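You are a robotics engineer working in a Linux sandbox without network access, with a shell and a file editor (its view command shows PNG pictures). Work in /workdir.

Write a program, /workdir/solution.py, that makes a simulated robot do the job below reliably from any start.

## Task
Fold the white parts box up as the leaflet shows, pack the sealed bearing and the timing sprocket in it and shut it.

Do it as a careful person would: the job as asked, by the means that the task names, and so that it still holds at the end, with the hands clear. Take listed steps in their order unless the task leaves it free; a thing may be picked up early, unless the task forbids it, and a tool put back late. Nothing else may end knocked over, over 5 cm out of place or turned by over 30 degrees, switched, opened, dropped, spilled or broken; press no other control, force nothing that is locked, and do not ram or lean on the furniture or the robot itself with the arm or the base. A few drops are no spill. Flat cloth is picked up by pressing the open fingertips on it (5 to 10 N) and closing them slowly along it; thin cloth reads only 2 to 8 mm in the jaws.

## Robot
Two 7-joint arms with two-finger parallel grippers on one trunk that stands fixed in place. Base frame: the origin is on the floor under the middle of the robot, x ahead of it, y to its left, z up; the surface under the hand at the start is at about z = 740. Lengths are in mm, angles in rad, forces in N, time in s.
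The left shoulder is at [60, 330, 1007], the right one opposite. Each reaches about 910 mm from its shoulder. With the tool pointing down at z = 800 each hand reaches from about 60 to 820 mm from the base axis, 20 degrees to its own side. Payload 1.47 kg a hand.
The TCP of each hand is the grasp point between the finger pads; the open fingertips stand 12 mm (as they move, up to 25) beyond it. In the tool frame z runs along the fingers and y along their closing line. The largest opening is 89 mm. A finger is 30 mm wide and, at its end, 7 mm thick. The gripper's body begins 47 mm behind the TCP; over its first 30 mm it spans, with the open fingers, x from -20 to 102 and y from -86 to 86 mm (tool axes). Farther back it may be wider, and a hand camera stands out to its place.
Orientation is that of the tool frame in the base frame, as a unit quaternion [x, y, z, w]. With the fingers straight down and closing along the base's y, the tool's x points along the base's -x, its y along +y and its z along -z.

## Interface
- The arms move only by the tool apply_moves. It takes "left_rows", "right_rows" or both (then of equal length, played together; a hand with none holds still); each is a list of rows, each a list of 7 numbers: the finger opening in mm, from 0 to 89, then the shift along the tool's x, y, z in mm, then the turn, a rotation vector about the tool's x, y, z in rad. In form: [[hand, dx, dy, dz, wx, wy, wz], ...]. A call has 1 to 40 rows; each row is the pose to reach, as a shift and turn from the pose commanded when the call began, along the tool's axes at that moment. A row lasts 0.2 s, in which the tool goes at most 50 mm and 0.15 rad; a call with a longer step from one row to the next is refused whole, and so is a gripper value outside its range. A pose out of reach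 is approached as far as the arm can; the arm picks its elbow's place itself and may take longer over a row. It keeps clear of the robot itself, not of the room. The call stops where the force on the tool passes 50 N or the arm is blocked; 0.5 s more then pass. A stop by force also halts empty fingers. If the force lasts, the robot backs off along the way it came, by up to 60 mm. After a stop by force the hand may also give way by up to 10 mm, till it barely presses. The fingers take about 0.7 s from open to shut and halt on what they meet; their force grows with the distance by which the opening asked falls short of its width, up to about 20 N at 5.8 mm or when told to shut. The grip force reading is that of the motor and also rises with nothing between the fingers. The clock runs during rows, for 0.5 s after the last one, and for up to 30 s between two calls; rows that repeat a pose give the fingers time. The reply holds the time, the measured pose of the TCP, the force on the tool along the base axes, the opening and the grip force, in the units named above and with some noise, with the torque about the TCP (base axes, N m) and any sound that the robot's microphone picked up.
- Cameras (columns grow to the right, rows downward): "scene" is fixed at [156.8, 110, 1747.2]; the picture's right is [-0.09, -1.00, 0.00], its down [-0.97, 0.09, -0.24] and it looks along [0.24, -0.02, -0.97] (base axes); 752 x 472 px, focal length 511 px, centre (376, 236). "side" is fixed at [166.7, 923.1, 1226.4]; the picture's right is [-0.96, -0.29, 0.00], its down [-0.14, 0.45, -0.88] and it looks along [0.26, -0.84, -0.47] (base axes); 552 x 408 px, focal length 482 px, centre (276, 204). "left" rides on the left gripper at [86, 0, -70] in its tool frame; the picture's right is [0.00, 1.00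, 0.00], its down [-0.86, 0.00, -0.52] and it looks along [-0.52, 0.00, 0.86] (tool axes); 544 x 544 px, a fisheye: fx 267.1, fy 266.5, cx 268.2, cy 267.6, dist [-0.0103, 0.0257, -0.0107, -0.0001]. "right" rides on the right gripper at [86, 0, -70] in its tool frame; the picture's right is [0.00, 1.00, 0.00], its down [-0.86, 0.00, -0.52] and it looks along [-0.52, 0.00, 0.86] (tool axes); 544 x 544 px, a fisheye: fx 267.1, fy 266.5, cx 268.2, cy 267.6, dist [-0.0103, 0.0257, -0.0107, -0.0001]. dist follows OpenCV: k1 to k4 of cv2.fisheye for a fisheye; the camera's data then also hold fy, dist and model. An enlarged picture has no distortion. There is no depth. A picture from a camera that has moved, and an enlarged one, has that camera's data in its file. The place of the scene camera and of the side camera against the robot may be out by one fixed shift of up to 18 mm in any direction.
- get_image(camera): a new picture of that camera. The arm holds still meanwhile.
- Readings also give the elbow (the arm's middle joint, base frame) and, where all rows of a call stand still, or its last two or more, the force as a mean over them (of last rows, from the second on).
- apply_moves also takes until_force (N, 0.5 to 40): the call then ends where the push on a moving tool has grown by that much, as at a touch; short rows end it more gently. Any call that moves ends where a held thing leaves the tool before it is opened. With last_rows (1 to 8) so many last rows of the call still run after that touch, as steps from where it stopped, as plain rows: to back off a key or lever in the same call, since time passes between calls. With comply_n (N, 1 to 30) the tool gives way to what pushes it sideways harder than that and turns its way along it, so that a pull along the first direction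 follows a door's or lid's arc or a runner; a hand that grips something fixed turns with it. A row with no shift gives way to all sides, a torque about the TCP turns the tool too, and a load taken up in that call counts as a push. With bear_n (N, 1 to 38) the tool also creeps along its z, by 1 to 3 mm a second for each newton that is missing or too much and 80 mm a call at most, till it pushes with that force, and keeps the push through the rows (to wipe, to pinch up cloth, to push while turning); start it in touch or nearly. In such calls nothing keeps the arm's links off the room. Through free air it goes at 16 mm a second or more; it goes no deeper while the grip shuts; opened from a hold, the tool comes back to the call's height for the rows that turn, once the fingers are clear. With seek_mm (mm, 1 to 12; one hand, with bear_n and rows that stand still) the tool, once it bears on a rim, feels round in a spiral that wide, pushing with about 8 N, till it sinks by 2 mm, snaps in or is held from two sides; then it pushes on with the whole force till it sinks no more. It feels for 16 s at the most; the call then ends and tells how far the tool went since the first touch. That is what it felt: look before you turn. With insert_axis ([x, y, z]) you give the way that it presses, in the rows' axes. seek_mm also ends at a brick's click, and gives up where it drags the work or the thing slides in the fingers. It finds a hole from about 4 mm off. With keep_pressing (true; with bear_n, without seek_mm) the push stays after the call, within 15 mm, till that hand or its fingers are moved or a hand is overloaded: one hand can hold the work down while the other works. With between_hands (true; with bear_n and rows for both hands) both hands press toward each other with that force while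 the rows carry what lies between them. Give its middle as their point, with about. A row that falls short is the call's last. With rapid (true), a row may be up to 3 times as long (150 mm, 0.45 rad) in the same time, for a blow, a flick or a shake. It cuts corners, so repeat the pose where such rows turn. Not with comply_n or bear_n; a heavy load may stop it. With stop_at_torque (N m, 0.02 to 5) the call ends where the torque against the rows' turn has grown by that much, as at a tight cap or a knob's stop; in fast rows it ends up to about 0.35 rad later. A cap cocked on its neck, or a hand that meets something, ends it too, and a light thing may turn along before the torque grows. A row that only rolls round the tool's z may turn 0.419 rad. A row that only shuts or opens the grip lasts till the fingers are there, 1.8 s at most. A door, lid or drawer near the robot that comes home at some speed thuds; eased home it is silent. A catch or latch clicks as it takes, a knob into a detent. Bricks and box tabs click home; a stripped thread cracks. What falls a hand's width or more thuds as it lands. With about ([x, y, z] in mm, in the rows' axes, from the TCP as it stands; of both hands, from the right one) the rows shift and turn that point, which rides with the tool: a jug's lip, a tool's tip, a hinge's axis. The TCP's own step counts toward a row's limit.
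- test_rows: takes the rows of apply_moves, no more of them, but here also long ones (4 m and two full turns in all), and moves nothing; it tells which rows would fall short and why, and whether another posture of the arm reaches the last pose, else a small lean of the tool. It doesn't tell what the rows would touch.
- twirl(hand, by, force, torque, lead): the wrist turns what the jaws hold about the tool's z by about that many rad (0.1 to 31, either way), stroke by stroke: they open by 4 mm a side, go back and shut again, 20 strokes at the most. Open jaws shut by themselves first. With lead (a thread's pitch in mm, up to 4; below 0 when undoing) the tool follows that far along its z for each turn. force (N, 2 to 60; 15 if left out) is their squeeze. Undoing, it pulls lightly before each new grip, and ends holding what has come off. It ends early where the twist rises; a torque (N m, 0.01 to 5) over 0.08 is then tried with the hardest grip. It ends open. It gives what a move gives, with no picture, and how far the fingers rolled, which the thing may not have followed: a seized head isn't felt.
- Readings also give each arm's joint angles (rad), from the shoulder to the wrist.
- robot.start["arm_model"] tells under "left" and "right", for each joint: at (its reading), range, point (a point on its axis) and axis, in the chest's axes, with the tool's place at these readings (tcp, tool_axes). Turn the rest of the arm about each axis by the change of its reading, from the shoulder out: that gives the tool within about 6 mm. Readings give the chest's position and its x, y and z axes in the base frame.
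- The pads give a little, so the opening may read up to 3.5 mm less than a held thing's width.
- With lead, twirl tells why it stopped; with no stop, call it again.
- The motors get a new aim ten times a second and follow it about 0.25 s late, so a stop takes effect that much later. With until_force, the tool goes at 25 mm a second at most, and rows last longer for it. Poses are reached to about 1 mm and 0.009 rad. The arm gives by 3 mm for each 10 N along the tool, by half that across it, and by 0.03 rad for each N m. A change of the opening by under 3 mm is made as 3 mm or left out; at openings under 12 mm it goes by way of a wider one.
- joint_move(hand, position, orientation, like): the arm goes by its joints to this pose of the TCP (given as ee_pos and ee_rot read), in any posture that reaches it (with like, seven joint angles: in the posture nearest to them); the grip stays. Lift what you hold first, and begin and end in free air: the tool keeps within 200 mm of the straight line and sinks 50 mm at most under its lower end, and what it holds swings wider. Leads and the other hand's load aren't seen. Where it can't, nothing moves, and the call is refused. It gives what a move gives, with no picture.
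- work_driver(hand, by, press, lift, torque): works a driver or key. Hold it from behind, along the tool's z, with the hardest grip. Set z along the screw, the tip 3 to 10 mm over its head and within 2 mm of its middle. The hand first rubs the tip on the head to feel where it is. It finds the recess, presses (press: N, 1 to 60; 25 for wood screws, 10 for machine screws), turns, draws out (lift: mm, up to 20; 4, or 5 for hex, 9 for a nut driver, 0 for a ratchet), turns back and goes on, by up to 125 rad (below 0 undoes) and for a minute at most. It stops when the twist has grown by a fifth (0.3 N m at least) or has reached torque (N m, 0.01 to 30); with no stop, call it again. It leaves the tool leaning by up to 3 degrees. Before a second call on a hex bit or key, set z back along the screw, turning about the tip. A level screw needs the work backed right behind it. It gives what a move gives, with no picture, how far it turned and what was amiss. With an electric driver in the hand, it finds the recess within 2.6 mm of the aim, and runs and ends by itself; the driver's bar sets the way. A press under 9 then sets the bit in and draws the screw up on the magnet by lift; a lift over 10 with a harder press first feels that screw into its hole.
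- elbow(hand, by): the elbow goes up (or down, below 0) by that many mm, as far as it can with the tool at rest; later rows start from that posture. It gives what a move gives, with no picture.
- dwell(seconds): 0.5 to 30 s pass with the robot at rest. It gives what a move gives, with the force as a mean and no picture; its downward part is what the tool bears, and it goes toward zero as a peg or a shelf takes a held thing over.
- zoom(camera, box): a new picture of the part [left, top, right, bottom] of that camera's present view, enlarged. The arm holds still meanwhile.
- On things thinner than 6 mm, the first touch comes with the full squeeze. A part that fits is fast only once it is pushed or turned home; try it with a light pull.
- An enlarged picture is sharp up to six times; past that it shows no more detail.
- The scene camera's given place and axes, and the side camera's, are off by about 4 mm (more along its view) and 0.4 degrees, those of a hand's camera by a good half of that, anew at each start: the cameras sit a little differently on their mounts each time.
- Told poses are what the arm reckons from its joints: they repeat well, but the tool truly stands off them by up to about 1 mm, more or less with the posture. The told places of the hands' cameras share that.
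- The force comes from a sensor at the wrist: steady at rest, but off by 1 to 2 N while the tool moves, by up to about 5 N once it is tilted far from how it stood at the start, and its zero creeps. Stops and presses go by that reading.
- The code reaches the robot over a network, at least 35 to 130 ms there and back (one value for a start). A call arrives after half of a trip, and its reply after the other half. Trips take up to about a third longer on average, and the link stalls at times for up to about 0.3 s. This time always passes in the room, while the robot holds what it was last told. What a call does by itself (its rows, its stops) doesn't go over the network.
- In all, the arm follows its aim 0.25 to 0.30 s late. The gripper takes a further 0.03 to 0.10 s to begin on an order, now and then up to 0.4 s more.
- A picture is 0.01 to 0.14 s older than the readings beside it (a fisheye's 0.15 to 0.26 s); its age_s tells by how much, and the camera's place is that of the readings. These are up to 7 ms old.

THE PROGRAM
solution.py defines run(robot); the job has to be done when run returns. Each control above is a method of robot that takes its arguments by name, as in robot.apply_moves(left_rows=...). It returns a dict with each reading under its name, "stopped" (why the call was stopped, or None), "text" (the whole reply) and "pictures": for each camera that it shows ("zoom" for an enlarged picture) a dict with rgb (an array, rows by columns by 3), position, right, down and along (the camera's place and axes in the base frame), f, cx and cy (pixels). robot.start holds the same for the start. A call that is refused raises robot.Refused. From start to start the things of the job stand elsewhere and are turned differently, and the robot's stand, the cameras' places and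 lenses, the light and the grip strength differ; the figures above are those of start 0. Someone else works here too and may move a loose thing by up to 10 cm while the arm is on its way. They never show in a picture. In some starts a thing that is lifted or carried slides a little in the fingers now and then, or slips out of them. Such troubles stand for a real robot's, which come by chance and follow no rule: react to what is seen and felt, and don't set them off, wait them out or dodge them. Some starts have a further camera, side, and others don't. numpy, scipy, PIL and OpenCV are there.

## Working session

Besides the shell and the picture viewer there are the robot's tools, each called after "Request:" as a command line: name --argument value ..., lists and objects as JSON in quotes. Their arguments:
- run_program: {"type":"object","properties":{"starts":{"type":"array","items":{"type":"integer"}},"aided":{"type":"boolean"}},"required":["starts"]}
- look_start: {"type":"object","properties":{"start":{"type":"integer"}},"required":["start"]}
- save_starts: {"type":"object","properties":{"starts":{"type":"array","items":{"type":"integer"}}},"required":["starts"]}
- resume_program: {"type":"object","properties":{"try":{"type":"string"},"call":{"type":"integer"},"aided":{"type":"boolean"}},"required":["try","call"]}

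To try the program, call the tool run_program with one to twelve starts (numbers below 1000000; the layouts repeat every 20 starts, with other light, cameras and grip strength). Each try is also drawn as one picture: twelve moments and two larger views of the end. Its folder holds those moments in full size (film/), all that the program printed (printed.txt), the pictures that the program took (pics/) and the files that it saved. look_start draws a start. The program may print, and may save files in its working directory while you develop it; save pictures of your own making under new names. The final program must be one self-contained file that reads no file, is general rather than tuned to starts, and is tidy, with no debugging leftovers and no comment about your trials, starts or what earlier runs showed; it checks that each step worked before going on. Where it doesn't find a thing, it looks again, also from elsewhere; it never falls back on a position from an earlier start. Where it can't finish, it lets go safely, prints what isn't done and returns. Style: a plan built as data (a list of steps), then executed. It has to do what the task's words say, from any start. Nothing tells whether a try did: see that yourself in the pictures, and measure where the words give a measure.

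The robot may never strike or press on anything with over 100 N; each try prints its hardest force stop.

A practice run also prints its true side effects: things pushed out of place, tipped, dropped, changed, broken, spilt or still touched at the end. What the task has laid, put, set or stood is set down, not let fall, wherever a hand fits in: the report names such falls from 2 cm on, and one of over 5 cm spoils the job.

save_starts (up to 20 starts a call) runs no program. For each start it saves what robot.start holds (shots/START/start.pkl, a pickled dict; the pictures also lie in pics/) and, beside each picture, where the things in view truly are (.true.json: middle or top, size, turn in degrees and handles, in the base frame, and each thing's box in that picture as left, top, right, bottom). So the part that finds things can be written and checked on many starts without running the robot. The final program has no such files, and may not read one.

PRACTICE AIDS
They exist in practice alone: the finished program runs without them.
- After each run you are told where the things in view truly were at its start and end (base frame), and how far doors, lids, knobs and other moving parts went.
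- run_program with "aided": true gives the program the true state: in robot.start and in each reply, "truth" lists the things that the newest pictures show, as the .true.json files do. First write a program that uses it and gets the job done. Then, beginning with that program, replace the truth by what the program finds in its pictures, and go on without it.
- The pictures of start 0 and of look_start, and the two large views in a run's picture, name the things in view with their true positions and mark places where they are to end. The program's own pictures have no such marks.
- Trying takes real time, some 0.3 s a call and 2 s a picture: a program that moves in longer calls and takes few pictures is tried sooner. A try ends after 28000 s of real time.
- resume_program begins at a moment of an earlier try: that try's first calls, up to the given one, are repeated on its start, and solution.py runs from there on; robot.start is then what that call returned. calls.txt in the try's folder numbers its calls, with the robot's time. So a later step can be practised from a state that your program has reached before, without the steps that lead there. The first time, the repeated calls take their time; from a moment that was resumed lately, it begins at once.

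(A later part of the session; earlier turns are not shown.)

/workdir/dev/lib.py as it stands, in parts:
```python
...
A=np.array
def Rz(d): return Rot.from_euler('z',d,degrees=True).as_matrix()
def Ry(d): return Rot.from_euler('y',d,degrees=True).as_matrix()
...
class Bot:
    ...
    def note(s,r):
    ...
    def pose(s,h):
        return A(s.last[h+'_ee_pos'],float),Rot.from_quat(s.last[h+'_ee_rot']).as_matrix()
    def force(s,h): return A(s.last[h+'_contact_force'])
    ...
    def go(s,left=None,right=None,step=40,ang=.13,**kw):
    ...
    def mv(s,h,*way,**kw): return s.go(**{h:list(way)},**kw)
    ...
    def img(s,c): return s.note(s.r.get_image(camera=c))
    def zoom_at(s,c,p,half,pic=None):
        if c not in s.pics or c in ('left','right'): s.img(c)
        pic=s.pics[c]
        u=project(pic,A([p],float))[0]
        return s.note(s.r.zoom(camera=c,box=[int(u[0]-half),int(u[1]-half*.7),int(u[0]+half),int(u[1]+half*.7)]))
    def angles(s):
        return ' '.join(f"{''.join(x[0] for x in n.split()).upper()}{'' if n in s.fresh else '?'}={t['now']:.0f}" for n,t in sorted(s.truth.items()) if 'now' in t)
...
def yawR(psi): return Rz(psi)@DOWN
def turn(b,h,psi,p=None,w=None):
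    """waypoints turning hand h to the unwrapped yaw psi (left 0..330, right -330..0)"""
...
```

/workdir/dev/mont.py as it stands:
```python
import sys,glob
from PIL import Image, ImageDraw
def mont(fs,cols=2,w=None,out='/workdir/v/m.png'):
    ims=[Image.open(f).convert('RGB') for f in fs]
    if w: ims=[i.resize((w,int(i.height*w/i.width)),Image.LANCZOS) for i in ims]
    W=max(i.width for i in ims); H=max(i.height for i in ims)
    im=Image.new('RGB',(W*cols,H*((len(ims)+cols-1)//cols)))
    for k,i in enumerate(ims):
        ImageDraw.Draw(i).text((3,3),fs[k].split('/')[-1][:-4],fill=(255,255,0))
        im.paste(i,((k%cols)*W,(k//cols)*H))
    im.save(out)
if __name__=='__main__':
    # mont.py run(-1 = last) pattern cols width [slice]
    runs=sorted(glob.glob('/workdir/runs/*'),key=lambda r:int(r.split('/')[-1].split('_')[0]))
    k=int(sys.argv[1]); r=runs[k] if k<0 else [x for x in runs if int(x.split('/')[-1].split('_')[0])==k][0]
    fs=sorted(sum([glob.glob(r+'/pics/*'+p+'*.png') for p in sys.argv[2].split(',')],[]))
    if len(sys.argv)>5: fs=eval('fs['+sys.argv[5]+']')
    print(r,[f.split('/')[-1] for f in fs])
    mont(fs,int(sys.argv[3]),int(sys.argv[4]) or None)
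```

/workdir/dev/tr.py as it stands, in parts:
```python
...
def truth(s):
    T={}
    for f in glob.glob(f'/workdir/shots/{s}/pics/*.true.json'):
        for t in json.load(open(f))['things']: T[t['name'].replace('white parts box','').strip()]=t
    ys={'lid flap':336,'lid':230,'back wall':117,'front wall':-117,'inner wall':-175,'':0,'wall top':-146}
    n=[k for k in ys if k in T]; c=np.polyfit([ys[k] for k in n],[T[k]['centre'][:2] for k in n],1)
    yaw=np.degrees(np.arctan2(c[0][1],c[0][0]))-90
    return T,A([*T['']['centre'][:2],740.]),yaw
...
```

Request:
resume_program --try "010_start7" --call 5 --aided true

```text
start 7: the program ran to its end; ended at 39 s after 19 calls; force stops 0; side effects: parts carton is still touched; parts carton back is still touched; picture: runs/011_start7/film.png
truly, at the start (base frame, mm): white parts box middle [490.0, 57.0, 741.0], turned 1.0 degrees; sealed bearing middle [323.0, -253.0, 749.0], turned -153.0 degrees; white parts box inside top [489.0, 59.0, 743.0], turned 1.0 degrees; timing sprocket middle [423.0, -283.0, 750.0], turned 103.0 degrees; white parts box back wall middle [487.0, 174.0, 741.0], turned to -0.0 degrees (shut 90.0, open 0.0); white parts box left side middle [377.0, 54.0, 741.0], turned to 0.0 degrees (shut 90.0, open 0.0); white parts box left back ear middle [375.0, 171.0, 741.0], turned to 0.0 degrees (shut 90.0, open 0.0); white parts box right side middle [602.0, 60.0, 741.0], turned to 0.0 degrees (shut 90.0, open 0.0); white parts box right back ear middle [598.0, 176.0, 741.0], turned to 0.0 degrees (shut 90.0, open 0.0); white parts box front wall middle [493.0, -60.0, 741.0], turned to -0.0 degrees (shut 90.0, open 0.0); white parts box lid middle [484.0, 286.0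, 741.0], turned to 0.0 degrees (shut 90.0, open 0.0); white parts box left front ear middle [381.0, -64.0, 741.0], turned to -0.0 degrees (shut 90.0, open 0.0); white parts box left lid wing middle [382.0, 287.0, 741.0], turned to 0.0 degrees (shut 90.0, open 0.0); white parts box wall top middle [493.0, -89.0, 741.0], turned to -0.0 degrees (shut 90.0, open 0.0); white parts box right front ear middle [605.0, -58.0, 741.0], turned to -0.0 degrees (shut 90.0, open 0.0); white parts box right lid wing middle [585.0, 292.0, 741.0], turned to 0.0 degrees (shut 90.0, open 0.0)
truly, at the end (base frame, mm): white parts box middle [492.0, 56.0, 741.0], turned 2.0 degrees; sealed bearing middle [323.0, -253.0, 749.0], turned -153.0 degrees; white parts box inside top [492.0, 57.0, 743.0], turned 2.0 degrees; timing sprocket middle [423.0, -283.0, 750.0], turned 103.0 degrees; white parts box back wall middle [488.0, 173.0, 741.0], turned to 0.0 degrees (shut 90.0, open 0.0); white parts box left side middle [380.0, 51.0, 742.0], turned to 1.0 degrees (shut 90.0, open 0.0); white parts box right back ear middle [599.0, 177.0, 742.0], turned to 0.2 degrees (shut 90.0, open 0.0); white parts box left front ear middle [384.0, -66.0, 742.0], turned to -0.0 degrees (shut 90.0, open 0.0); white parts box right side middle [604.0, 60.0, 741.0], turned to 0.0 degrees (shut 90.0, open 0.0); white parts box front wall middle [496.0, -62.0, 742.0], turned to -0.0 degrees (shut 90.0, open 0.0); white parts box wall top middle [497.0, -90.0, 742.0], turned to -0.0 degrees (shut 90.0, open 0.0); white parts box lid middle [483.0, 285.0, 741.0], turned to 0.0 degrees (shut 90.0, open 0.0); white parts box right lid wing middle [585.0, 292.0, 742.0], turned to 0.0 degrees (shut 90.0, open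 0.0); white parts box left back ear middle [376.0, 168.0, 742.0], turned to 0.0 degrees (shut 90.0, open 0.0); white parts box inner wall middle [499.0, -119.0, 742.0], turned to 0.0 degrees (shut 90.0, open 0.0); white parts box left lid wing middle [381.0, 284.0, 742.0], turned to 0.0 degrees (shut 90.0, open 0.0)
truly, parts that move: white parts box back wall turns from 90 (shut) to 0 (open) degrees: -0 at the start, -0 to -0 on the way, 0 at the end; white parts box left side turns from 90 (shut) to 0 (open) degrees: 0 at the start, 0 to 1.1 on the way, 1 at the end; white parts box left back ear turns from 90 (shut) to 0 (open) degrees: 0 at the start, 0 to 0 on the way, 0 at the end; white parts box right side turns from 90 (shut) to 0 (open) degrees: 0 at the start, 0 to 0 on the way, 0 at the end; white parts box right back ear turns from 90 (shut) to 0 (open) degrees: 0 at the start, 0 to 0.2 on the way, 0.2 at the end; white parts box front wall turns from 90 (shut) to 0 (open) degrees: -0 at the start, -0 to -0 on the way, -0 at the end; white parts box lid turns from 90 (shut) to 0 (open) degrees: 0 at the start, 0 to 0 on the way, 0 at the end; white parts box left front ear turns from 90 (shut) to 0 (open) degrees: -0 at the start, -0 to -0 on the way, -0 at the end
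[-134.3  -52.     1.3] [-3.8, -0.5, 0.7] [-1.9, 0.3, 17.2]
15 [-130.8  -53.2   14.6] [-0.4, 0.2, 0.0] [-1.7, 0.3, 17.3] 1.1 [492.0, 56.0, 741.0]
30 [-126.5  -53.    27.2] [0.2, 0.1, 0.0] [-1.7, 0.2, 17.3] 1.1 [492.0, 56.0, 741.0]
45 [-118.   -53.    36.9] [-0.3, -0.2, -0.3] [-1.6, 0.2, 17.0] 1.1 [492.0, 56.0, 741.0]
60 [-107.5  -52.3   37.3] [0.1, -0.2, -0.2] [-1.5, 0.2, 17.1] 1.1 [492.0, 56.0, 741.0]
75 [-95.  -52.9  36.7] [-0.5, -0.2, 0.1] [-1.9, 0.3, 17.5] 1.1 [492.0, 56.0, 741.0]
90 [-81.2 -52.9  37. ] [-0.1, -0.4, -0.6] [-1.8, 0.4, 17.6] 1.1 [492.0, 56.0, 741.0]
BW=0 FW=-0 IW=0 LBE=0 LFE=-0 LLW=0 LS=1 L=0 RBE=0 RFE?=-0 RLW=0 RS=0 WT=-0
BW=0 FW=-0 IW=0 LBE=0 LFE=-0 LLW=0 LS=1 L=0 RBE=0 RFE?=-0 RLW=0 RS=0 WT=-0
```

```bash
cd /workdir/dev; cat > e4.py <<'E'
def run(robot):
    b=Bot(robot); o=A([490,57,740.]); B=Rz(1.4); Y=1.4
    W=lambda x,y,z:o+B@[x,y,z]
    al=10
    R=B@Ry(-al)@yawR(-90)
    s=-np.sign((B.T@R)[0,1]); tip=A([0,s*44.5,12])
    T=lambda x,y,z:(W(x,y,z)-R@tip,R)
    cur=lambda:(b.pose('right')[0]+b.pose('right')[1]@tip-o)@B
    z=4.6*np.sin(np.radians(al))
    b.cmd['left'][0]=W(46,92,16)
    r=b.mv('left',(W(39,95,7),None),step=2)
    b.cmd['right'][:2]=T(-141,-50,z)
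    b.mv('right',T(-136,-50,z),step=2)
    r=b.mv('right',T(-127,-55,z+1),step=2)
    print(cur(),r['right_contact_force'],r['left_contact_force'])
    x0=-127
    def arc(th):
        t=np.radians(th)
        return T(x0+52*(1-np.cos(t))-min(7,th/5),-55+min(4,th/8),z+1+min(52*np.sin(t),36))
    last=0
    for th in (3,6,10,15,30,45,60,75,90):
        r=b.mv('right',*[arc(a) for a in np.linspace(last,th,4)[1:]],step=.5 if th<11 else 3); last=th
        b.zoom_at('side',W(-138,-50,20),80)
        print(th,cur(),r['right_contact_force'],r['left_contact_force'],b.truth['left side']['now'],b.truth['box']['centre'])
    b.mv('right',T(x0-5,-50,z+20),step=5)
    b.img('side'); print(b.angles())
    b.note(robot.dwell(seconds=10));b.img('side'); print(b.angles())
E
./mk lib.py e4.py
```

```text
(no output)
```

Request:
resume_program --try "010_start7" --call 5 --aided true

```text
start 7: the program ran to its end; ended at 50 s after 26 calls; force stops 0; side effects: parts carton is still touched; parts carton back is still touched; picture: runs/012_start7/film.png
truly, at the start (base frame, mm): white parts box middle [490.0, 57.0, 741.0], turned 1.0 degrees; sealed bearing middle [323.0, -253.0, 749.0], turned -153.0 degrees; white parts box inside top [489.0, 59.0, 743.0], turned 1.0 degrees; timing sprocket middle [423.0, -283.0, 750.0], turned 103.0 degrees; white parts box back wall middle [487.0, 174.0, 741.0], turned to -0.0 degrees (shut 90.0, open 0.0); white parts box left side middle [377.0, 54.0, 741.0], turned to 0.0 degrees (shut 90.0, open 0.0); white parts box left back ear middle [375.0, 171.0, 741.0], turned to 0.0 degrees (shut 90.0, open 0.0); white parts box right side middle [602.0, 60.0, 741.0], turned to 0.0 degrees (shut 90.0, open 0.0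); white parts box right back ear middle [598.0, 176.0, 741.0], turned to 0.0 degrees (shut 90.0, open 0.0); white parts box front wall middle [493.0, -60.0, 741.0], turned to -0.0 degrees (shut 90.0, open 0.0); white parts box lid middle [484.0, 286.0, 741.0], turned to 0.0 degrees (shut 90.0, open 0.0); white parts box left front ear middle [381.0, -64.0, 741.0], turned to -0.0 degrees (shut 90.0, open 0.0); white parts box left lid wing middle [382.0, 287.0, 741.0], turned to 0.0 degrees (shut 90.0, open 0.0); white parts box wall top middle [493.0, -89.0, 741.0], turned to -0.0 degrees (shut 90.0, open 0.0); white parts box right front ear middle [605.0, -58.0, 741.0], turned to -0.0 degrees (shut 90.0, open 0.0); white parts box right lid wing middle [585.0, 292.0, 741.0], turned to 0.0 degrees (shut 90.0, open 0.0)
truly, at the end (base frame, mm): white parts box middle [490.0, 57.0, 741.0], turned 2.0 degrees; sealed bearing middle [323.0, -253.0, 749.0], turned -153.0 degrees; white parts box inside top [490.0, 58.0, 743.0], turned 2.0 degrees; timing sprocket middle [423.0, -283.0, 750.0], turned 103.0 degrees; white parts box back wall middle [487.0, 174.0, 741.0], turned to 0.0 degrees (shut 90.0, open 0.0); white parts box left side middle [378.0, 54.0, 742.0], turned to -0.0 degrees (shut 90.0, open 0.0); white parts box right back ear middle [599.0, 176.0, 741.0], turned to 0.0 degrees (shut 90.0, open 0.0); white parts box left front ear middle [381.0, -64.0, 742.0], turned to 0.0 degrees (shut 90.0, open 0.0); white parts box right side middle [602.0, 60.0, 742.0], turned to 0.0 degrees (shut 90.0, open 0.0); white parts box front wall middle [493.0, -61.0, 742.0], turned to -0.0 degrees (shut 90.0, open 0.0); white parts box wall top middle [494.0, -89.0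, 742.0], turned to -0.0 degrees (shut 90.0, open 0.0); white parts box lid middle [484.0, 286.0, 741.0], turned to 0.0 degrees (shut 90.0, open 0.0); white parts box right lid wing middle [586.0, 292.0, 742.0], turned to 0.0 degrees (shut 90.0, open 0.0); white parts box inner wall middle [495.0, -118.0, 742.0], turned to -0.0 degrees (shut 90.0, open 0.0); white parts box left back ear middle [375.0, 170.0, 742.0], turned to 0.0 degrees (shut 90.0, open 0.0); white parts box left lid wing middle [382.0, 286.0, 742.0], turned to 0.0 degrees (shut 90.0, open 0.0)
truly, parts that move: white parts box back wall turns from 90 (shut) to 0 (open) degrees: -0 at the start, -0 to -0 on the way, 0 at the end; white parts box left side turns from 90 (shut) to 0 (open) degrees: 0 at the start, 0 to 0 on the way, -0 at the end; white parts box left back ear turns from 90 (shut) to 0 (open) degrees: 0 at the start, 0 to 0 on the way, 0 at the end; white parts box right side turns from 90 (shut) to 0 (open) degrees: 0 at the start, 0 to 0 on the way, 0 at the end; white parts box right back ear turns from 90 (shut) to 0 (open) degrees: 0 at the start, 0 to 0 on the way, 0 at the end; white parts box front wall turns from 90 (shut) to 0 (open) degrees: -0 at the start, -0 to -0 on the way, -0 at the end; white parts box lid turns from 90 (shut) to 0 (open) degrees: 0 at the start, 0 to 0 on the way, 0 at the end; white parts box left front ear turns from 90 (shut) to 0 (open) degrees: -0 at the start, -0 to -0 on the way, 0 at the end
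[-127.6  -53.6    3.7] [-1.7, 0.8, 3.0] [1.9, -2.3, 27.9]
3 [-127.6  -55.1    4.1] [-0.3, -0.1, 0.0] [2.0, -2.1, 28.1] -0.0 [490.0, 56.0, 741.0]
6 [-128.   -54.     7.9] [0.0, -0.5, 0.0] [1.6, -2.1, 28.2] -0.0 [490.0, 57.0, 741.0]
10 [-128.2  -53.9   11.3] [0.2, -0.5, -0.3] [1.7, -2.0, 27.9] -0.0 [490.0, 57.0, 741.0]
15 [-128.5  -53.    15.7] [-0.3, 0.0, 0.0] [1.8, -2.0, 28.0] -0.0 [490.0, 57.0, 741.0]
30 [-126.3  -51.2   28.5] [-0.2, -0.2, -0.3] [1.8, -2.1, 28.0] -0.0 [490.0, 57.0, 741.0]
45 [-119.2  -51.    37.8] [-0.1, -0.2, -0.4] [1.9, -2.0, 27.9] -0.0 [490.0, 57.0, 741.0]
60 [-108.4  -50.8   38.8] [-0.1, 0.0, -0.5] [1.5, -2.0, 28.2] -0.0 [490.0, 57.0, 741.0]
75 [-95.9 -51.2  38.3] [-0.4, 0.1, -0.3] [1.8, -2.0, 28.0] -0.0 [490.0, 57.0, 741.0]
90 [-82.  -51.1  38.2] [-0.2, 0.0, -0.6] [1.6, -2.0, 28.3] -0.0 [490.0, 57.0, 741.0]
BW=0 FW=-0 IW=-0 LBE=0 LFE=0 LLW=0 LS=-0 L=0 RBE=0 RFE?=-0 RLW=0 RS=0 WT=-0
BW=0 FW=-0 IW=-0 LBE=0 LFE=0 LLW=0 LS=-0 L=0 RBE=0 RFE?=-0 RLW=0 RS=0 WT=-0
```

```bash
cd /workdir/dev; sed -n 1,8p ../runs/012_start7/calls.txt | tr '\n' ';'; cat > e4.py <<'E'
def run(robot):
    b=Bot(robot); o=A([490,57,740.]); B=Rz(1.4); Y=1.4
    W=lambda x,y,z:o+B@[x,y,z]
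    al=4
    R=B@Ry(-al)@yawR(-90)
    s=-np.sign((B.T@R)[0,1]); tip=A([0,s*44.5,12])
    T=lambda x,y,z:(W(x,y,z)-R@tip,R)
    cur=lambda:(b.pose('right')[0]+b.pose('right')[1]@tip-o)@B
    R10=B@Ry(-10)@yawR(-90)
    b.cmd['right'][:2]=W(-141,-50,.8)-R10@tip,R10
    b.mv('right',T(-141,-50,0),step=2)
    c=A([-137,-50,-.5])
    def step(c,sp=.5):
        r=b.mv('right',T(*c),T(*c),T(*c),step=sp); b.zoom_at('side',W(-138,-50,10),25)
        F=b.force('right')@B
        print(c,cur(),F,b.truth['left side']['now'],b.truth['box']['centre'],b.truth['left side']['centre'])
        return F
    for i in range(4):
        F=step(c,1)
        c+=[np.clip((9+F[0])*.45,-3,3),F[1]*.6,(F[2]-1)*.3]
    for i in range(12):
        F=step(c)
        if F[0]>-1: break
        c+=[np.clip((9+F[0])*.3,-1,1),F[1]*.4,1.5 if i<6 else 3]
E
./mk lib.py e4.py
```

```text
1 8.6 s apply_moves;2 10.2 s apply_moves;3 12.5 s apply_moves;4 13.9 s apply_moves;5 15.3 s apply_moves;6 17.1 s apply_moves;7 18.3 s apply_moves;8 20.1 s apply_moves;
```

Request:
resume_program --try "012_start7" --call 6 --aided true

```text
start 7: the program ran to its end; ended at 43 s after 28 calls; force stops 0; side effects: parts carton is still touched; parts carton back is still touched; picture: runs/013_start7/film.png
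truly, at the start (base frame, mm): white parts box middle [490.0, 57.0, 741.0], turned 1.0 degrees; sealed bearing middle [323.0, -253.0, 749.0], turned -153.0 degrees; white parts box inside top [489.0, 59.0, 743.0], turned 1.0 degrees; timing sprocket middle [423.0, -283.0, 750.0], turned 103.0 degrees; white parts box back wall middle [487.0, 174.0, 741.0], turned to -0.0 degrees (shut 90.0, open 0.0); white parts box left side middle [377.0, 54.0, 741.0], turned to 0.0 degrees (shut 90.0, open 0.0); white parts box left back ear middle [375.0, 171.0, 741.0], turned to 0.0 degrees (shut 90.0, open 0.0); white parts box right side middle [602.0, 60.0, 741.0], turned to 0.0 degrees (shut 90.0, open 0.0); white parts box right back ear middle [598.0, 176.0, 741.0], turned to 0.0 degrees (shut 90.0, open 0.0); white parts box front wall middle [493.0, -60.0, 741.0], turned to -0.0 degrees (shut 90.0, open 0.0); white parts box lid middle [484.0, 286.0, 741.0], turned to 0.0 degrees (shut 90.0, open 0.0); white parts box left front ear middle [381.0, -64.0, 741.0], turned to -0.0 degrees (shut 90.0, open 0.0); white parts box left lid wing middle [382.0, 287.0, 741.0], turned to 0.0 degrees (shut 90.0, open 0.0); white parts box wall top middle [493.0, -89.0, 741.0], turned to -0.0 degrees (shut 90.0, open 0.0); white parts box right front ear middle [605.0, -58.0, 741.0], turned to -0.0 degrees (shut 90.0, open 0.0); white parts box right lid wing middle [585.0, 292.0, 741.0], turned to 0.0 degrees (shut 90.0, open 0.0)
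truly, at the end (base frame, mm): white parts box middle [496.0, 55.0, 742.0], turned 4.0 degrees; sealed bearing middle [323.0, -253.0, 749.0], turned -153.0 degrees; white parts box inside top [496.0, 57.0, 743.0], turned 4.0 degrees; timing sprocket middle [423.0, -283.0, 750.0], turned 103.0 degrees; white parts box back wall middle [488.0, 172.0, 741.0], turned to 0.0 degrees (shut 90.0, open 0.0); white parts box left side middle [384.0, 47.0, 742.0], turned to 0.1 degrees (shut 90.0, open 0.0); white parts box right back ear middle [599.0, 180.0, 742.0], turned to 1.3 degrees (shut 90.0, open 0.0); white parts box left front ear middle [393.0, -70.0, 742.0], turned to -0.0 degrees (shut 90.0, open 0.0); white parts box right side middle [608.0, 64.0, 742.0], turned to 0.0 degrees (shut 90.0, open 0.0); white parts box front wall middle [505.0, -62.0, 742.0], turned to 0.0 degrees (shut 90.0, open 0.0); white parts box wall top middle [507.0, -90.0, 742.0], turned to -0.0 degrees (shut 90.0, open 0.0); white parts box lid middle [479.0, 284.0, 741.0], turned to 0.0 degrees (shut 90.0, open 0.0); white parts box right lid wing middle [581.0, 295.0, 742.0], turned to 0.0 degrees (shut 90.0, open 0.0); white parts box inner wall middle [509.0, -119.0, 742.0], turned to -0.0 degrees (shut 90.0, open 0.0); white parts box left back ear middle [376.0, 164.0, 742.0], turned to 1.1 degrees (shut 90.0, open 0.0); white parts box left lid wing middle [377.0, 280.0, 742.0], turned to 0.0 degrees (shut 90.0, open 0.0)
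truly, parts that move: white parts box back wall turns from 90 (shut) to 0 (open) degrees: -0 at the start, -0 to 1.4 on the way, 0 at the end; white parts box left side turns from 90 (shut) to 0 (open) degrees: 0 at the start, 0 to 7.1 on the way, 0.1 at the end; white parts box left back ear turns from 90 (shut) to 0 (open) degrees: 0 at the start, 0 to 1.1 on the way, 1.1 at the end; white parts box right side turns from 90 (shut) to 0 (open) degrees: 0 at the start, 0 to 0 on the way, 0 at the end; white parts box right back ear turns from 90 (shut) to 0 (open) degrees: 0 at the start, 0 to 1.3 on the way, 1.3 at the end; white parts box front wall turns from 90 (shut) to 0 (open) degrees: -0 at the start, -0 to -0 on the way, 0 at the end; white parts box lid turns from 90 (shut) to 0 (open) degrees: 0 at the start, 0 to 0 on the way, 0 at the end; white parts box left front ear turns from 90 (shut) to 0 (open) degrees: -0 at the start, -0 to -0 on the way, -0 at the end
[-137.   -50.    -0.5] [-138.   -49.9    0.4] [-1.1 -0.1  2.5] 0.0 [490.0, 57.0, 741.0] [378.0, 54.0, 742.0]
[-134.   -50.    -0.1] [-136.2  -50.3    0.7] [-3.8 -0.   1.6] 0.0 [490.0, 57.0, 741.0] [378.0, 54.0, 742.0]
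[-131.7  -50.     0.1] [-135.8  -50.4    0.6] [-7.1 -1.5  3.2] -0.0 [490.0, 57.0, 741.0] [378.0, 54.0, 741.0]
[-130.8  -51.     0.8] [-134.9  -51.3    0.6] [-6.8 -0.3  1.1] 0.0 [491.0, 57.0, 741.0] [379.0, 53.0, 742.0]
[-129.8  -51.2    0.8] [-134.2  -52.1    0.5] [-8.1 -1.2  1.6] 0.0 [492.0, 56.0, 741.0] [379.0, 52.0, 742.0]
[-129.6  -51.6    2.3] [-133.4  -52.5    0.7] [-5.9 -1.2 -0.5] 0.3 [492.0, 56.0, 741.0] [380.0, 52.0, 742.0]
[-128.7  -52.1    3.8] [-132.7  -53.2    1.8] [-5.8 -1.3 -0.9] 1.6 [493.0, 56.0, 742.0] [381.0, 51.0, 742.0]
[-127.7  -52.6    5.3] [-131.9  -53.9    2.7] [-7.  -1.8 -0.4] 2.6 [493.0, 56.0, 741.0] [381.0, 51.0, 743.0]
[-127.1  -53.3    6.8] [-131.4  -54.4    4.6] [-5.8 -1.3 -1.2] 3.8 [494.0, 56.0, 742.0] [382.0, 50.0, 744.0]
[-126.2  -53.8    8.3] [-130.1  -55.7    5.5] [-6.4 -1.7 -1.4] 4.5 [494.0, 56.0, 742.0] [383.0, 49.0, 744.0]
[-125.4  -54.5    9.8] [-129.2  -56.6    7.3] [-6.7 -1.9 -1.7] 5.7 [495.0, 56.0, 743.0] [383.0, 49.0, 745.0]
[-124.7  -55.3   12.8] [-128.   -57.2    9.9] [-5.3 -1.5 -1.9] 7.1 [496.0, 56.0, 744.0] [384.0, 48.0, 747.0]
[-123.7  -55.9   15.8] [-124.   -56.4   15.7] [0.  0.1 0. ] 0.1 [496.0, 55.0, 742.0] [384.0, 47.0, 742.0]
```

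```bash
cd /workdir/dev; cat >> lib.py <<'E'
def ext(w): return 12+np.sqrt(55**2-(35.465-(88.9-w)/2)**2)-42.04
E
cat > e5.py <<'E'
def run(robot):
    b=Bot(robot); o=A([490,57,740.]); B=Rz(1.4); Y=1.4
    W=lambda x,y,z:o+B@[x,y,z]
    def P(x,z,al,w,wk=None,y=0):
        # inner fingertip's pad corner at (x,y,z)
        R=B@Ry(-al)@yawR(-90); s=np.sign((B.T@R)[0,1]); wk=wk or w
        return W(x,y,z)-R@A([0,s*wk/2,ext(wk)]),R,w
    def rep(tag):
        p,R=b.pose('right'); w=b.last['right_width']; s=np.sign((B.T@R)[0,1])
        b.zoom_at('side',W(-108,0,20),40)
        print(tag,'in',(p+R@A([0,s*w/2,ext(w)])-o)@B,'out',(p+R@A([0,-s*w/2,ext(w)])-o)@B,w,b.last['right_gripper_force'],b.force('right')@B,np.round(b.last['right_torque'],2).tolist(),b.truth['left side']['now'],b.truth['box']['centre'])
    b.go(left=turn(b,'left',90,[400,420,1000],0),right=turn(b,'right',-90+Y,W(-100,0,150),84))
    b.mv('right',P(-58,8,2,84))
    b.mv('right',P(-58,3,2,84),P(-62,-10,1.5,84,y=-3),step=2); rep('press')
    b.mv('right',*[P(-62-(84-w)*.7,-10,1.5,w,y=-3) for w in (80,76,72,72)],step=2); rep('shut')
    for al in (4,7,10,15,20,25):
        b.mv('right',P(-70.4,-10,al,72,y=-3),step=1,ang=.012); rep(al)
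    b.mv('right',P(-70.4,-10,25,85,72,y=-3),(None,None),(None,None)); rep('open')
    b.mv('right',P(-70.4,30,25,85,72,y=-3),step=5); rep('up')
E
./mk lib.py e5.py
```

```text
(no output)
```

Request:
run_program --starts '[7]' --aided true

```text
start 7: the program ran to its end; ended at 27 s after 22 calls; force stops 0; side effects: none; picture: runs/014_start7/film.png
truly, at the start (base frame, mm): white parts box middle [490.0, 57.0, 741.0], turned 1.0 degrees; sealed bearing middle [323.0, -253.0, 749.0], turned -153.0 degrees; white parts box inside top [489.0, 59.0, 743.0], turned 1.0 degrees; timing sprocket middle [423.0, -283.0, 750.0], turned 103.0 degrees; white parts box back wall middle [487.0, 174.0, 741.0], turned to -0.0 degrees (shut 90.0, open 0.0); white parts box left side middle [377.0, 54.0, 741.0], turned to 0.0 degrees (shut 90.0, open 0.0); white parts box left back ear middle [375.0, 171.0, 741.0], turned to 0.0 degrees (shut 90.0, open 0.0); white parts box right side middle [602.0, 60.0, 741.0], turned to 0.0 degrees (shut 90.0, open 0.0); white parts box right back ear middle [598.0, 176.0, 741.0], turned to 0.0 degrees (shut 90.0, open 0.0); white parts box front wall middle [493.0, -60.0, 741.0], turned to -0.0 degrees (shut 90.0, open 0.0); white parts box lid middle [484.0, 286.0, 741.0], turned to 0.0 degrees (shut 90.0, open 0.0); white parts box left front ear middle [381.0, -64.0, 741.0], turned to -0.0 degrees (shut 90.0, open 0.0); white parts box left lid wing middle [382.0, 287.0, 741.0], turned to 0.0 degrees (shut 90.0, open 0.0); white parts box wall top middle [493.0, -89.0, 741.0], turned to -0.0 degrees (shut 90.0, open 0.0); white parts box right front ear middle [605.0, -58.0, 741.0], turned to -0.0 degrees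 (shut 90.0, open 0.0); white parts box right lid wing middle [585.0, 292.0, 741.0], turned to 0.0 degrees (shut 90.0, open 0.0)
truly, at the end (base frame, mm): white parts box middle [496.0, 59.0, 742.0], turned 1.0 degrees; sealed bearing middle [323.0, -253.0, 749.0], turned -153.0 degrees; white parts box inside top [496.0, 61.0, 743.0], turned 1.0 degrees; timing sprocket middle [423.0, -283.0, 750.0], turned 103.0 degrees; white parts box left side middle [384.0, 57.0, 742.0], turned to 0.3 degrees (shut 90.0, open 0.0); white parts box left front ear middle [387.0, -61.0, 742.0], turned to 0.0 degrees (shut 90.0, open 0.0); white parts box left back ear middle [382.0, 174.0, 742.0], turned to 0.0 degrees (shut 90.0, open 0.0); white parts box front wall middle [499.0, -58.0, 742.0], turned to 0.0 degrees (shut 90.0, open 0.0); white parts box back wall middle [494.0, 176.0, 741.0], turned to -0.0 degrees (shut 90.0, open 0.0); white parts box wall top middle [500.0, -87.0, 742.0], turned to -0.0 degrees (shut 90.0, open 0.0); white parts box inner wall middle [500.0, -115.0, 742.0], turned to -0.0 degrees (shut 90.0, open 0.0); white parts box right side middle [609.0, 62.0, 742.0], turned to 0.0 degrees (shut 90.0, open 0.0); white parts box left lid wing middle [389.0, 290.0, 742.0], turned to 0.0 degrees (shut 90.0, open 0.0); white parts box right front ear middle [611.0, -56.0, 742.0], turned to 0.0 degrees (shut 90.0, open 0.0); white parts box right back ear middle [606.0, 178.0, 742.0], turned to 0.0 degrees (shut 90.0, open 0.0); white parts box lid middle [491.0, 288.0, 741.0], turned to 0.0 degrees (shut 90.0, open 0.0)
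truly, parts that move: white parts box back wall turns from 90 (shut) to 0 (open) degrees: -0 at the start, -0 to -0 on the way, -0 at the end; white parts box left side turns from 90 (shut) to 0 (open) degrees: 0 at the start, 0 to 7.8 on the way, 0.3 at the end; white parts box left back ear turns from 90 (shut) to 0 (open) degrees: 0 at the start, 0 to 0 on the way, 0 at the end; white parts box right side turns from 90 (shut) to 0 (open) degrees: 0 at the start, 0 to 0 on the way, 0 at the end; white parts box right back ear turns from 90 (shut) to 0 (open) degrees: 0 at the start, 0 to 0 on the way, 0 at the end; white parts box front wall turns from 90 (shut) to 0 (open) degrees: -0 at the start, -0 to -0 on the way, 0 at the end; white parts box lid turns from 90 (shut) to 0 (open) degrees: 0 at the start, 0 to 0 on the way, 0 at the end; white parts box left front ear turns from 90 (shut) to 0 (open) degrees: -0 at the start, -0 to -0 on the way, 0 at the end
press in [-56.9   0.1   2.8] out [-145.8   -0.3   -0.9] 89.0 10.6 [-0.2 -2.4 18. ] [-0.14, -0.06, 0.02] 0.0 [490.0, 57.0, 741.0]
shut in [-67.4   0.2   2.6] out [-141.2   -0.1   -0. ] 73.9 12.8 [-0.5 -3.4 22.5] [-0.26, 0.21, 0.17] 0.0 [485.0, 57.0, 741.0]
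4 in [-69.4   0.4   3.1] out [-145.5   -0.    -1.3] 76.2 14.9 [-5.  -6.  25.1] [-0.25, 0.52, -0.03] 0.5 [485.0, 57.0, 741.0]
7 in [-74.4   1.6   3.2] out [-150.6    1.    -5.7] 76.8 15.9 [-11.7  -6.6  25.5] [-0.27, 0.29, 0.03] 1.4 [486.0, 58.0, 741.0]
10 in [-73.2   3.2   4. ] out [-148.4    3.   -10.3] 76.5 13.1 [-8.5 -1.2 22. ] [-0.23, -0.27, 0.04] 1.4 [492.0, 59.0, 741.0]
15 in [-74.3   3.3   4.4] out [-148.6    2.9  -15.9] 77.1 19.6 [-10.2  -1.7  22.6] [-0.06, -0.11, -0.07] 3.4 [493.0, 59.0, 741.0]
20 in [-73.1   3.6   5.2] out [-145.3    3.4  -22.6] 77.4 15.3 [-8.6  0.6 21.3] [-0.09, -0.58, -0.03] 7.4 [495.0, 59.0, 741.0]
25 in [-73.5   3.7   5.9] out [-143.9    3.5  -23.9] 76.5 12.2 [-6.8 -3.6 31.5] [-0.22, 1.44, -0.01] 7.8 [496.0, 59.0, 741.0]
open in [-69.1   4.9  14.4] out [-147.7    4.5  -18.3] 85.1 0.1 [ 1.5 -1.4  4.8] [0.01, 0.11, 0.07] 0.3 [496.0, 59.0, 742.0]
up in [-65.9  -3.   37.4] out [-142.8   -3.     1.7] 84.8 0.1 [0.2 0.1 0.6] [0.02, -0.07, 0.0] 0.3 [496.0, 59.0, 742.0]
```

```bash
cd /workdir; python3 dev/mont.py -1 zoom 3 400 0:9
```

```text
/workdir/runs/014_start7 ['005_zoom.png', '007_zoom.png', '009_zoom.png', '012_zoom.png', '014_zoom.png', '016_zoom.png', '019_zoom.png', '021_zoom.png', '023_zoom.png']
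```

View /workdir/v/m.png

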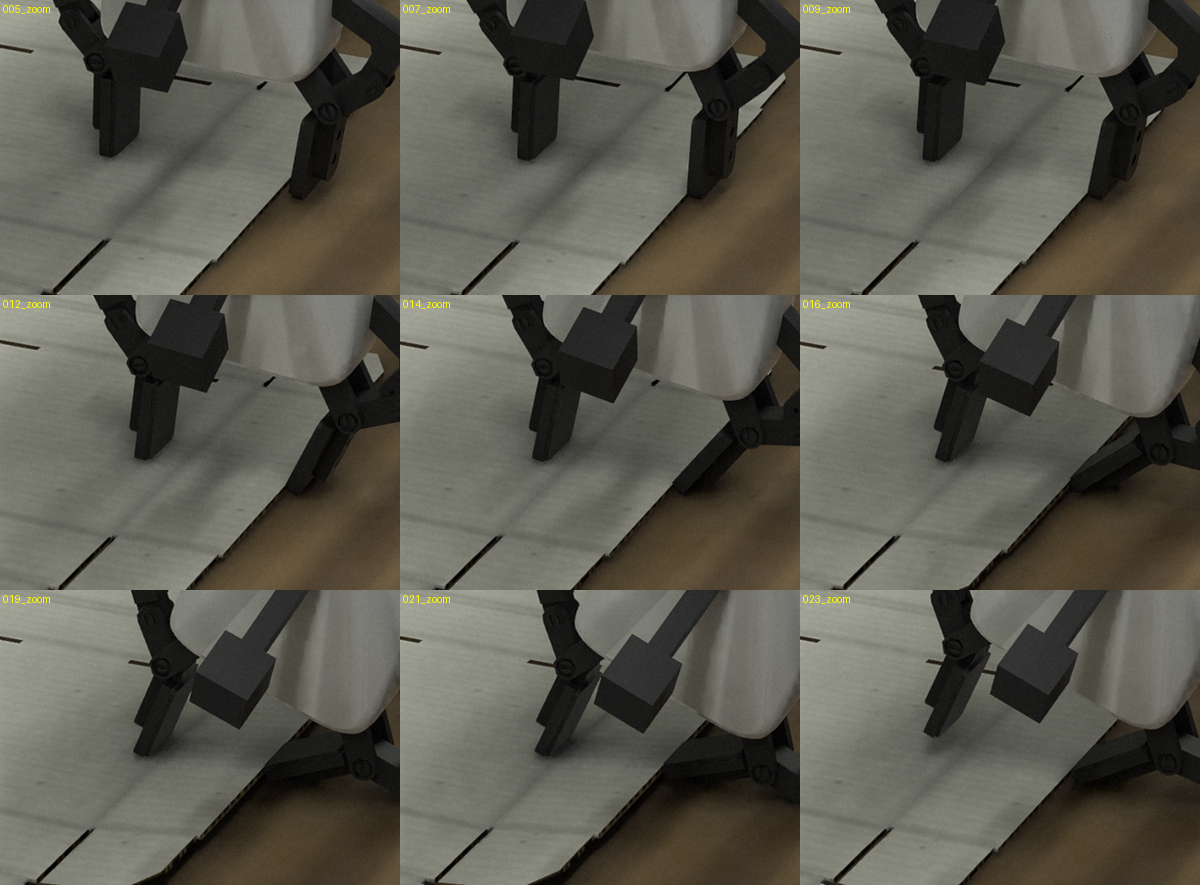

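```bash
cd /workdir/dev; cat > e6.py <<'E'
def run(robot):
    b=Bot(robot); o=A([490,57,740.]); B=Rz(1.4); Y=1.4
    W=lambda x,y,z:o+B@[x,y,z]
    R=B@yawR(0); tip=A([-15,0,24.])
    T=lambda x,y,z:(W(x,y,z)-R@tip,R)
    cur=lambda:(b.pose('right')[0]+b.pose('right')[1]@tip-o)@B
    RL=B@Ry(20)@yawR(270); tl=A([0,0,24.])
    H=lambda x,y,z:(W(x,y,z)-RL@tl,RL)
    b.go(left=turn(b,'left',270+Y,W(30,30,150),0),right=turn(b,'right',Y,W(-165,0,150),0))
    b.go(left=[H(-45,0,10)],right=[T(-145,0,6)])
    c=A([-45,0,4.])
    b.mv('left',H(*c),step=2)
    c[2]-=8
    for i in range(3):
        b.mv('left',H(*c),(None,None),(None,None),step=3); F=b.force('left')@B; print('hold',c,F)
        if i<2: c+=(F-[3,0,30])*.45
    c=A([-137,0,-.5])
    b.mv('right',T(-143,0,0),step=2)
    def step(c,sp=.5):
        r=b.mv('right',T(*c),T(*c),T(*c),step=sp); b.zoom_at('side',W(-118,0,10),30)
        F=b.force('right')@B
        print(c,cur(),F,b.force('left')@B,b.truth['left side']['now'],b.truth['box']['centre'])
        return F
    for i in range(3):
        F=step(c,1)
        c+=[np.clip((11+F[0])*.45,-3,3),F[1]*.6,(F[2]-1)*.3]
    for i in range(14):
        F=step(c,.5 if i<5 else 1)
        if F[0]>-1: break
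        c+=[np.clip((11+F[0])*.4,-1,2)+(i>3)*.15*i,F[1]*.4,1.5 if i<3 else 3]
    b.mv('right',T(-150,0,c[2]),step=2);b.zoom_at('side',W(-118,0,10),30);print(b.angles())
E
./mk lib.py e6.py
```

```text
(no output)
```

Request:
run_program --starts '[7]' --aided true

```text
start 7: the program ran to its end; ended at 44 s after 33 calls; force stops 0; side effects: parts carton is still touched; picture: runs/015_start7/film.png
truly, at the start (base frame, mm): white parts box middle [490.0, 57.0, 741.0], turned 1.0 degrees; sealed bearing middle [323.0, -253.0, 749.0], turned -153.0 degrees; white parts box inside top [489.0, 59.0, 743.0], turned 1.0 degrees; timing sprocket middle [423.0, -283.0, 750.0], turned 103.0 degrees; white parts box back wall middle [487.0, 174.0, 741.0], turned to -0.0 degrees (shut 90.0, open 0.0); white parts box left side middle [377.0, 54.0, 741.0], turned to 0.0 degrees (shut 90.0, open 0.0); white parts box left back ear middle [375.0, 171.0, 741.0], turned to 0.0 degrees (shut 90.0, open 0.0); white parts box right side middle [602.0, 60.0, 741.0], turned to 0.0 degrees (shut 90.0, open 0.0); white parts box right back ear middle [598.0, 176.0, 741.0], turned to 0.0 degrees (shut 90.0, open 0.0); white parts box front wall middle [493.0, -60.0, 741.0], turned to -0.0 degrees (shut 90.0, open 0.0); white parts box lid middle [484.0, 286.0, 741.0], turned to 0.0 degrees (shut 90.0, open 0.0); white parts box left front ear middle [381.0, -64.0, 741.0], turned to -0.0 degrees (shut 90.0, open 0.0); white parts box left lid wing middle [382.0, 287.0, 741.0], turned to 0.0 degrees (shut 90.0, open 0.0); white parts box wall top middle [493.0, -89.0, 741.0], turned to -0.0 degrees (shut 90.0, open 0.0); white parts box right front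 ear middle [605.0, -58.0, 741.0], turned to -0.0 degrees (shut 90.0, open 0.0); white parts box right lid wing middle [585.0, 292.0, 741.0], turned to 0.0 degrees (shut 90.0, open 0.0)
truly, at the end (base frame, mm): white parts box middle [491.0, 57.0, 741.0], turned 1.0 degrees; sealed bearing middle [323.0, -253.0, 749.0], turned -153.0 degrees; white parts box inside top [491.0, 58.0, 743.0], turned 1.0 degrees; timing sprocket middle [423.0, -283.0, 750.0], turned 103.0 degrees; white parts box left side middle [379.0, 54.0, 742.0], turned to 0.6 degrees (shut 90.0, open 0.0); white parts box back wall middle [488.0, 174.0, 741.0], turned to 0.0 degrees (shut 90.0, open 0.0); white parts box front wall middle [494.0, -61.0, 742.0], turned to 0.0 degrees (shut 90.0, open 0.0); white parts box left back ear middle [376.0, 171.0, 742.0], turned to 0.0 degrees (shut 90.0, open 0.0); white parts box left front ear middle [382.0, -64.0, 742.0], turned to 0.0 degrees (shut 90.0, open 0.0); white parts box right side middle [603.0, 59.0, 742.0], turned to 0.0 degrees (shut 90.0, open 0.0); white parts box wall top middle [495.0, -89.0, 742.0], turned to -0.0 degrees (shut 90.0, open 0.0); white parts box inner wall middle [495.0, -118.0, 742.0], turned to -0.0 degrees (shut 90.0, open 0.0); white parts box right back ear middle [600.0, 176.0, 741.0], turned to 0.0 degrees (shut 90.0, open 0.0); white parts box right front ear middle [606.0, -58.0, 742.0], turned to 0.0 degrees (shut 90.0, open 0.0); white parts box lid middle [485.0, 286.0, 742.0], turned to -0.0 degrees (shut 90.0, open 0.0); white parts box left lid wing middle [383.0, 287.0, 741.0], turned to 0.0 degrees (shut 90.0, open 0.0)
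truly, parts that move: white parts box back wall turns from 90 (shut) to 0 (open) degrees: -0 at the start, -0 to -0 on the way, 0 at the end; white parts box left side turns from 90 (shut) to 0 (open) degrees: 0 at the start, 0 to 15.7 on the way, 0.6 at the end; white parts box left back ear turns from 90 (shut) to 0 (open) degrees: 0 at the start, 0 to 0 on the way, 0 at the end; white parts box right side turns from 90 (shut) to 0 (open) degrees: 0 at the start, 0 to 0 on the way, 0 at the end; white parts box right back ear turns from 90 (shut) to 0 (open) degrees: 0 at the start, 0 to 0 on the way, 0 at the end; white parts box front wall turns from 90 (shut) to 0 (open) degrees: -0 at the start, -0 to -0 on the way, 0 at the end; white parts box lid turns from 90 (shut) to 0 (open) degrees: 0 at the start, 0 to 0 on the way, -0 at the end; white parts box left front ear turns from 90 (shut) to 0 (open) degrees: -0 at the start, -0 to -0 on the way, 0 at the end
hold [-45.   0.  -4.] [-5.7  4.4 17.2]
hold [-48.9   2.   -9.8] [-3.1  3.7 24.9]
hold [-51.7   3.7 -12.1] [ 0.4  0.6 26.3]
[-137.     0.    -0.5] [-137.5   -0.1   -0.1] [-1.  -0.6  2.2] [ 0.4  0.6 26.2] 0.0 [490.0, 57.0, 741.0]
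[-134.    -0.3   -0.1] [-137.1   -0.4    0. ] [-4.8 -0.9  1.4] [ 0.5  0.6 26. ] -0.0 [490.0, 57.0, 741.0]
[-131.2   -0.9   -0. ] [-137.    -0.4   -0. ] [-7.9 -1.5  2. ] [ 0.8  0.6 25.9] -0.0 [490.0, 57.0, 741.0]
[-129.8   -1.8    0.3] [-136.9   -0.3    0.1] [-9.9  1.1  1.1] [ 0.8  0.5 25.6] 0.0 [490.0, 57.0, 741.0]
[-129.4   -1.3    1.8] [-136.7   -0.4    0.4] [-10.6  -0.8   0.1] [ 1.2  0.6 25.5] 0.4 [490.0, 57.0, 741.0]
[-129.2   -1.7    3.3] [-136.5   -0.3    2.3] [-10.6   0.8  -1.4] [ 1.4  0.4 25.3] 2.5 [490.0, 57.0, 741.0]
[-129.1   -1.4    4.8] [-136.3   -0.4    2.8] [-10.3  -0.6  -1.4] [ 1.5  0.3 25.3] 3.1 [490.0, 57.0, 741.0]
[-128.8   -1.6    7.8] [-135.9   -0.4    6.3] [-9.7  2.1 -1.8] [ 1.7  0.3 25.3] 7.2 [491.0, 57.0, 741.0]
[-127.7   -0.8   10.8] [-135.3   -0.4    8.6] [-10.3   0.1  -2. ] [ 2.1  0.1 25.1] 9.5 [491.0, 57.0, 741.0]
[-126.6   -0.7   13.8] [-134.8   -0.4   11.2] [-11.   -0.3  -2.2] [ 2.2  0.1 24.9] 12.8 [491.0, 57.0, 741.0]
[-125.7   -0.9   16.8] [-133.7   -0.4   14.6] [-10.6  -1.   -1.7] [ 2.5  0.1 24.9] 15.7 [491.0, 57.0, 741.0]
[-124.5   -1.3   19.8] [-124.8   -0.8   20. ] [-0.1 -0.4 -0.1] [ 2.1  0.  25.1] 0.6 [491.0, 57.0, 741.0]
BW=0 FW=0 IW=-0 LBE=0 LFE=0 LLW=0 LS=1 L=-0 RBE=0 RFE=0 RLW?=0 RS=0 WT=-0
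```

```bash
cd /workdir/dev; sed -n 1,22p ../runs/015_start7/calls.txt | tr '\n' ';'; cat > e6.py <<'E'
def run(robot):
    b=Bot(robot); o=A([490,57,740.]); B=Rz(1.4); Y=1.4
    W=lambda x,y,z:o+B@[x,y,z]
    tip=A([-15,0,24.])
    def T(x,y,z,al=0):
        R=B@Ry(-al)@yawR(0); return (W(x,y,z)-R@tip,R)
    cur=lambda:(b.pose('right')[0]+b.pose('right')[1]@tip-o)@B
    b.cmd['right'][:2]=T(-129.2,-1.7,3.3)
    def step(c,sp=.5,al=0):
        r=b.mv('right',T(*c,al),T(*c,al),T(*c,al),step=sp); b.zoom_at('side',W(-108,0,20),40)
        F=b.force('right')@B
        print(A(c),cur(),F,b.force('left')@B,b.truth['left side']['now'],b.truth['box']['centre'])
        return F
    step([-139,0,2.5],1)
    step([-139,0,-.5],1)
    step([-130,-1.5,0],1)
    for th in (5,10,15,20,25,30):
        t=np.radians(th)
        step([-130+52*(1-np.cos(t)),-1,1+52*np.sin(t)],1,th/2)
    for x in (-118,-112,-106,-100,-94,-88,-82):
        step([x,0,27],2,15)
    for x in (-88,-94,-100,-106,-112,-120):
        step([x,0,27],2,15)
E
./mk lib.py e6.py
```

```text
1 8.6 s apply_moves;2 10.2 s apply_moves;3 11.3 s apply_moves;4 12.9 s apply_moves;5 14.5 s apply_moves;6 15.9 s apply_moves;7 17.3 s apply_moves;8 19.7 s apply_moves;9 19.7 s zoom;10 21.5 s apply_moves;11 21.6 s zoom;12 23.2 s apply_moves;13 23.2 s zoom;14 25.0 s apply_moves;15 25.1 s zoom;16 26.9 s apply_moves;17 26.9 s zoom;18 28.7 s apply_moves;19 28.7 s zoom;20 30.5 s apply_moves;21 30.6 s zoom;22 33.0 s apply_moves;
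```

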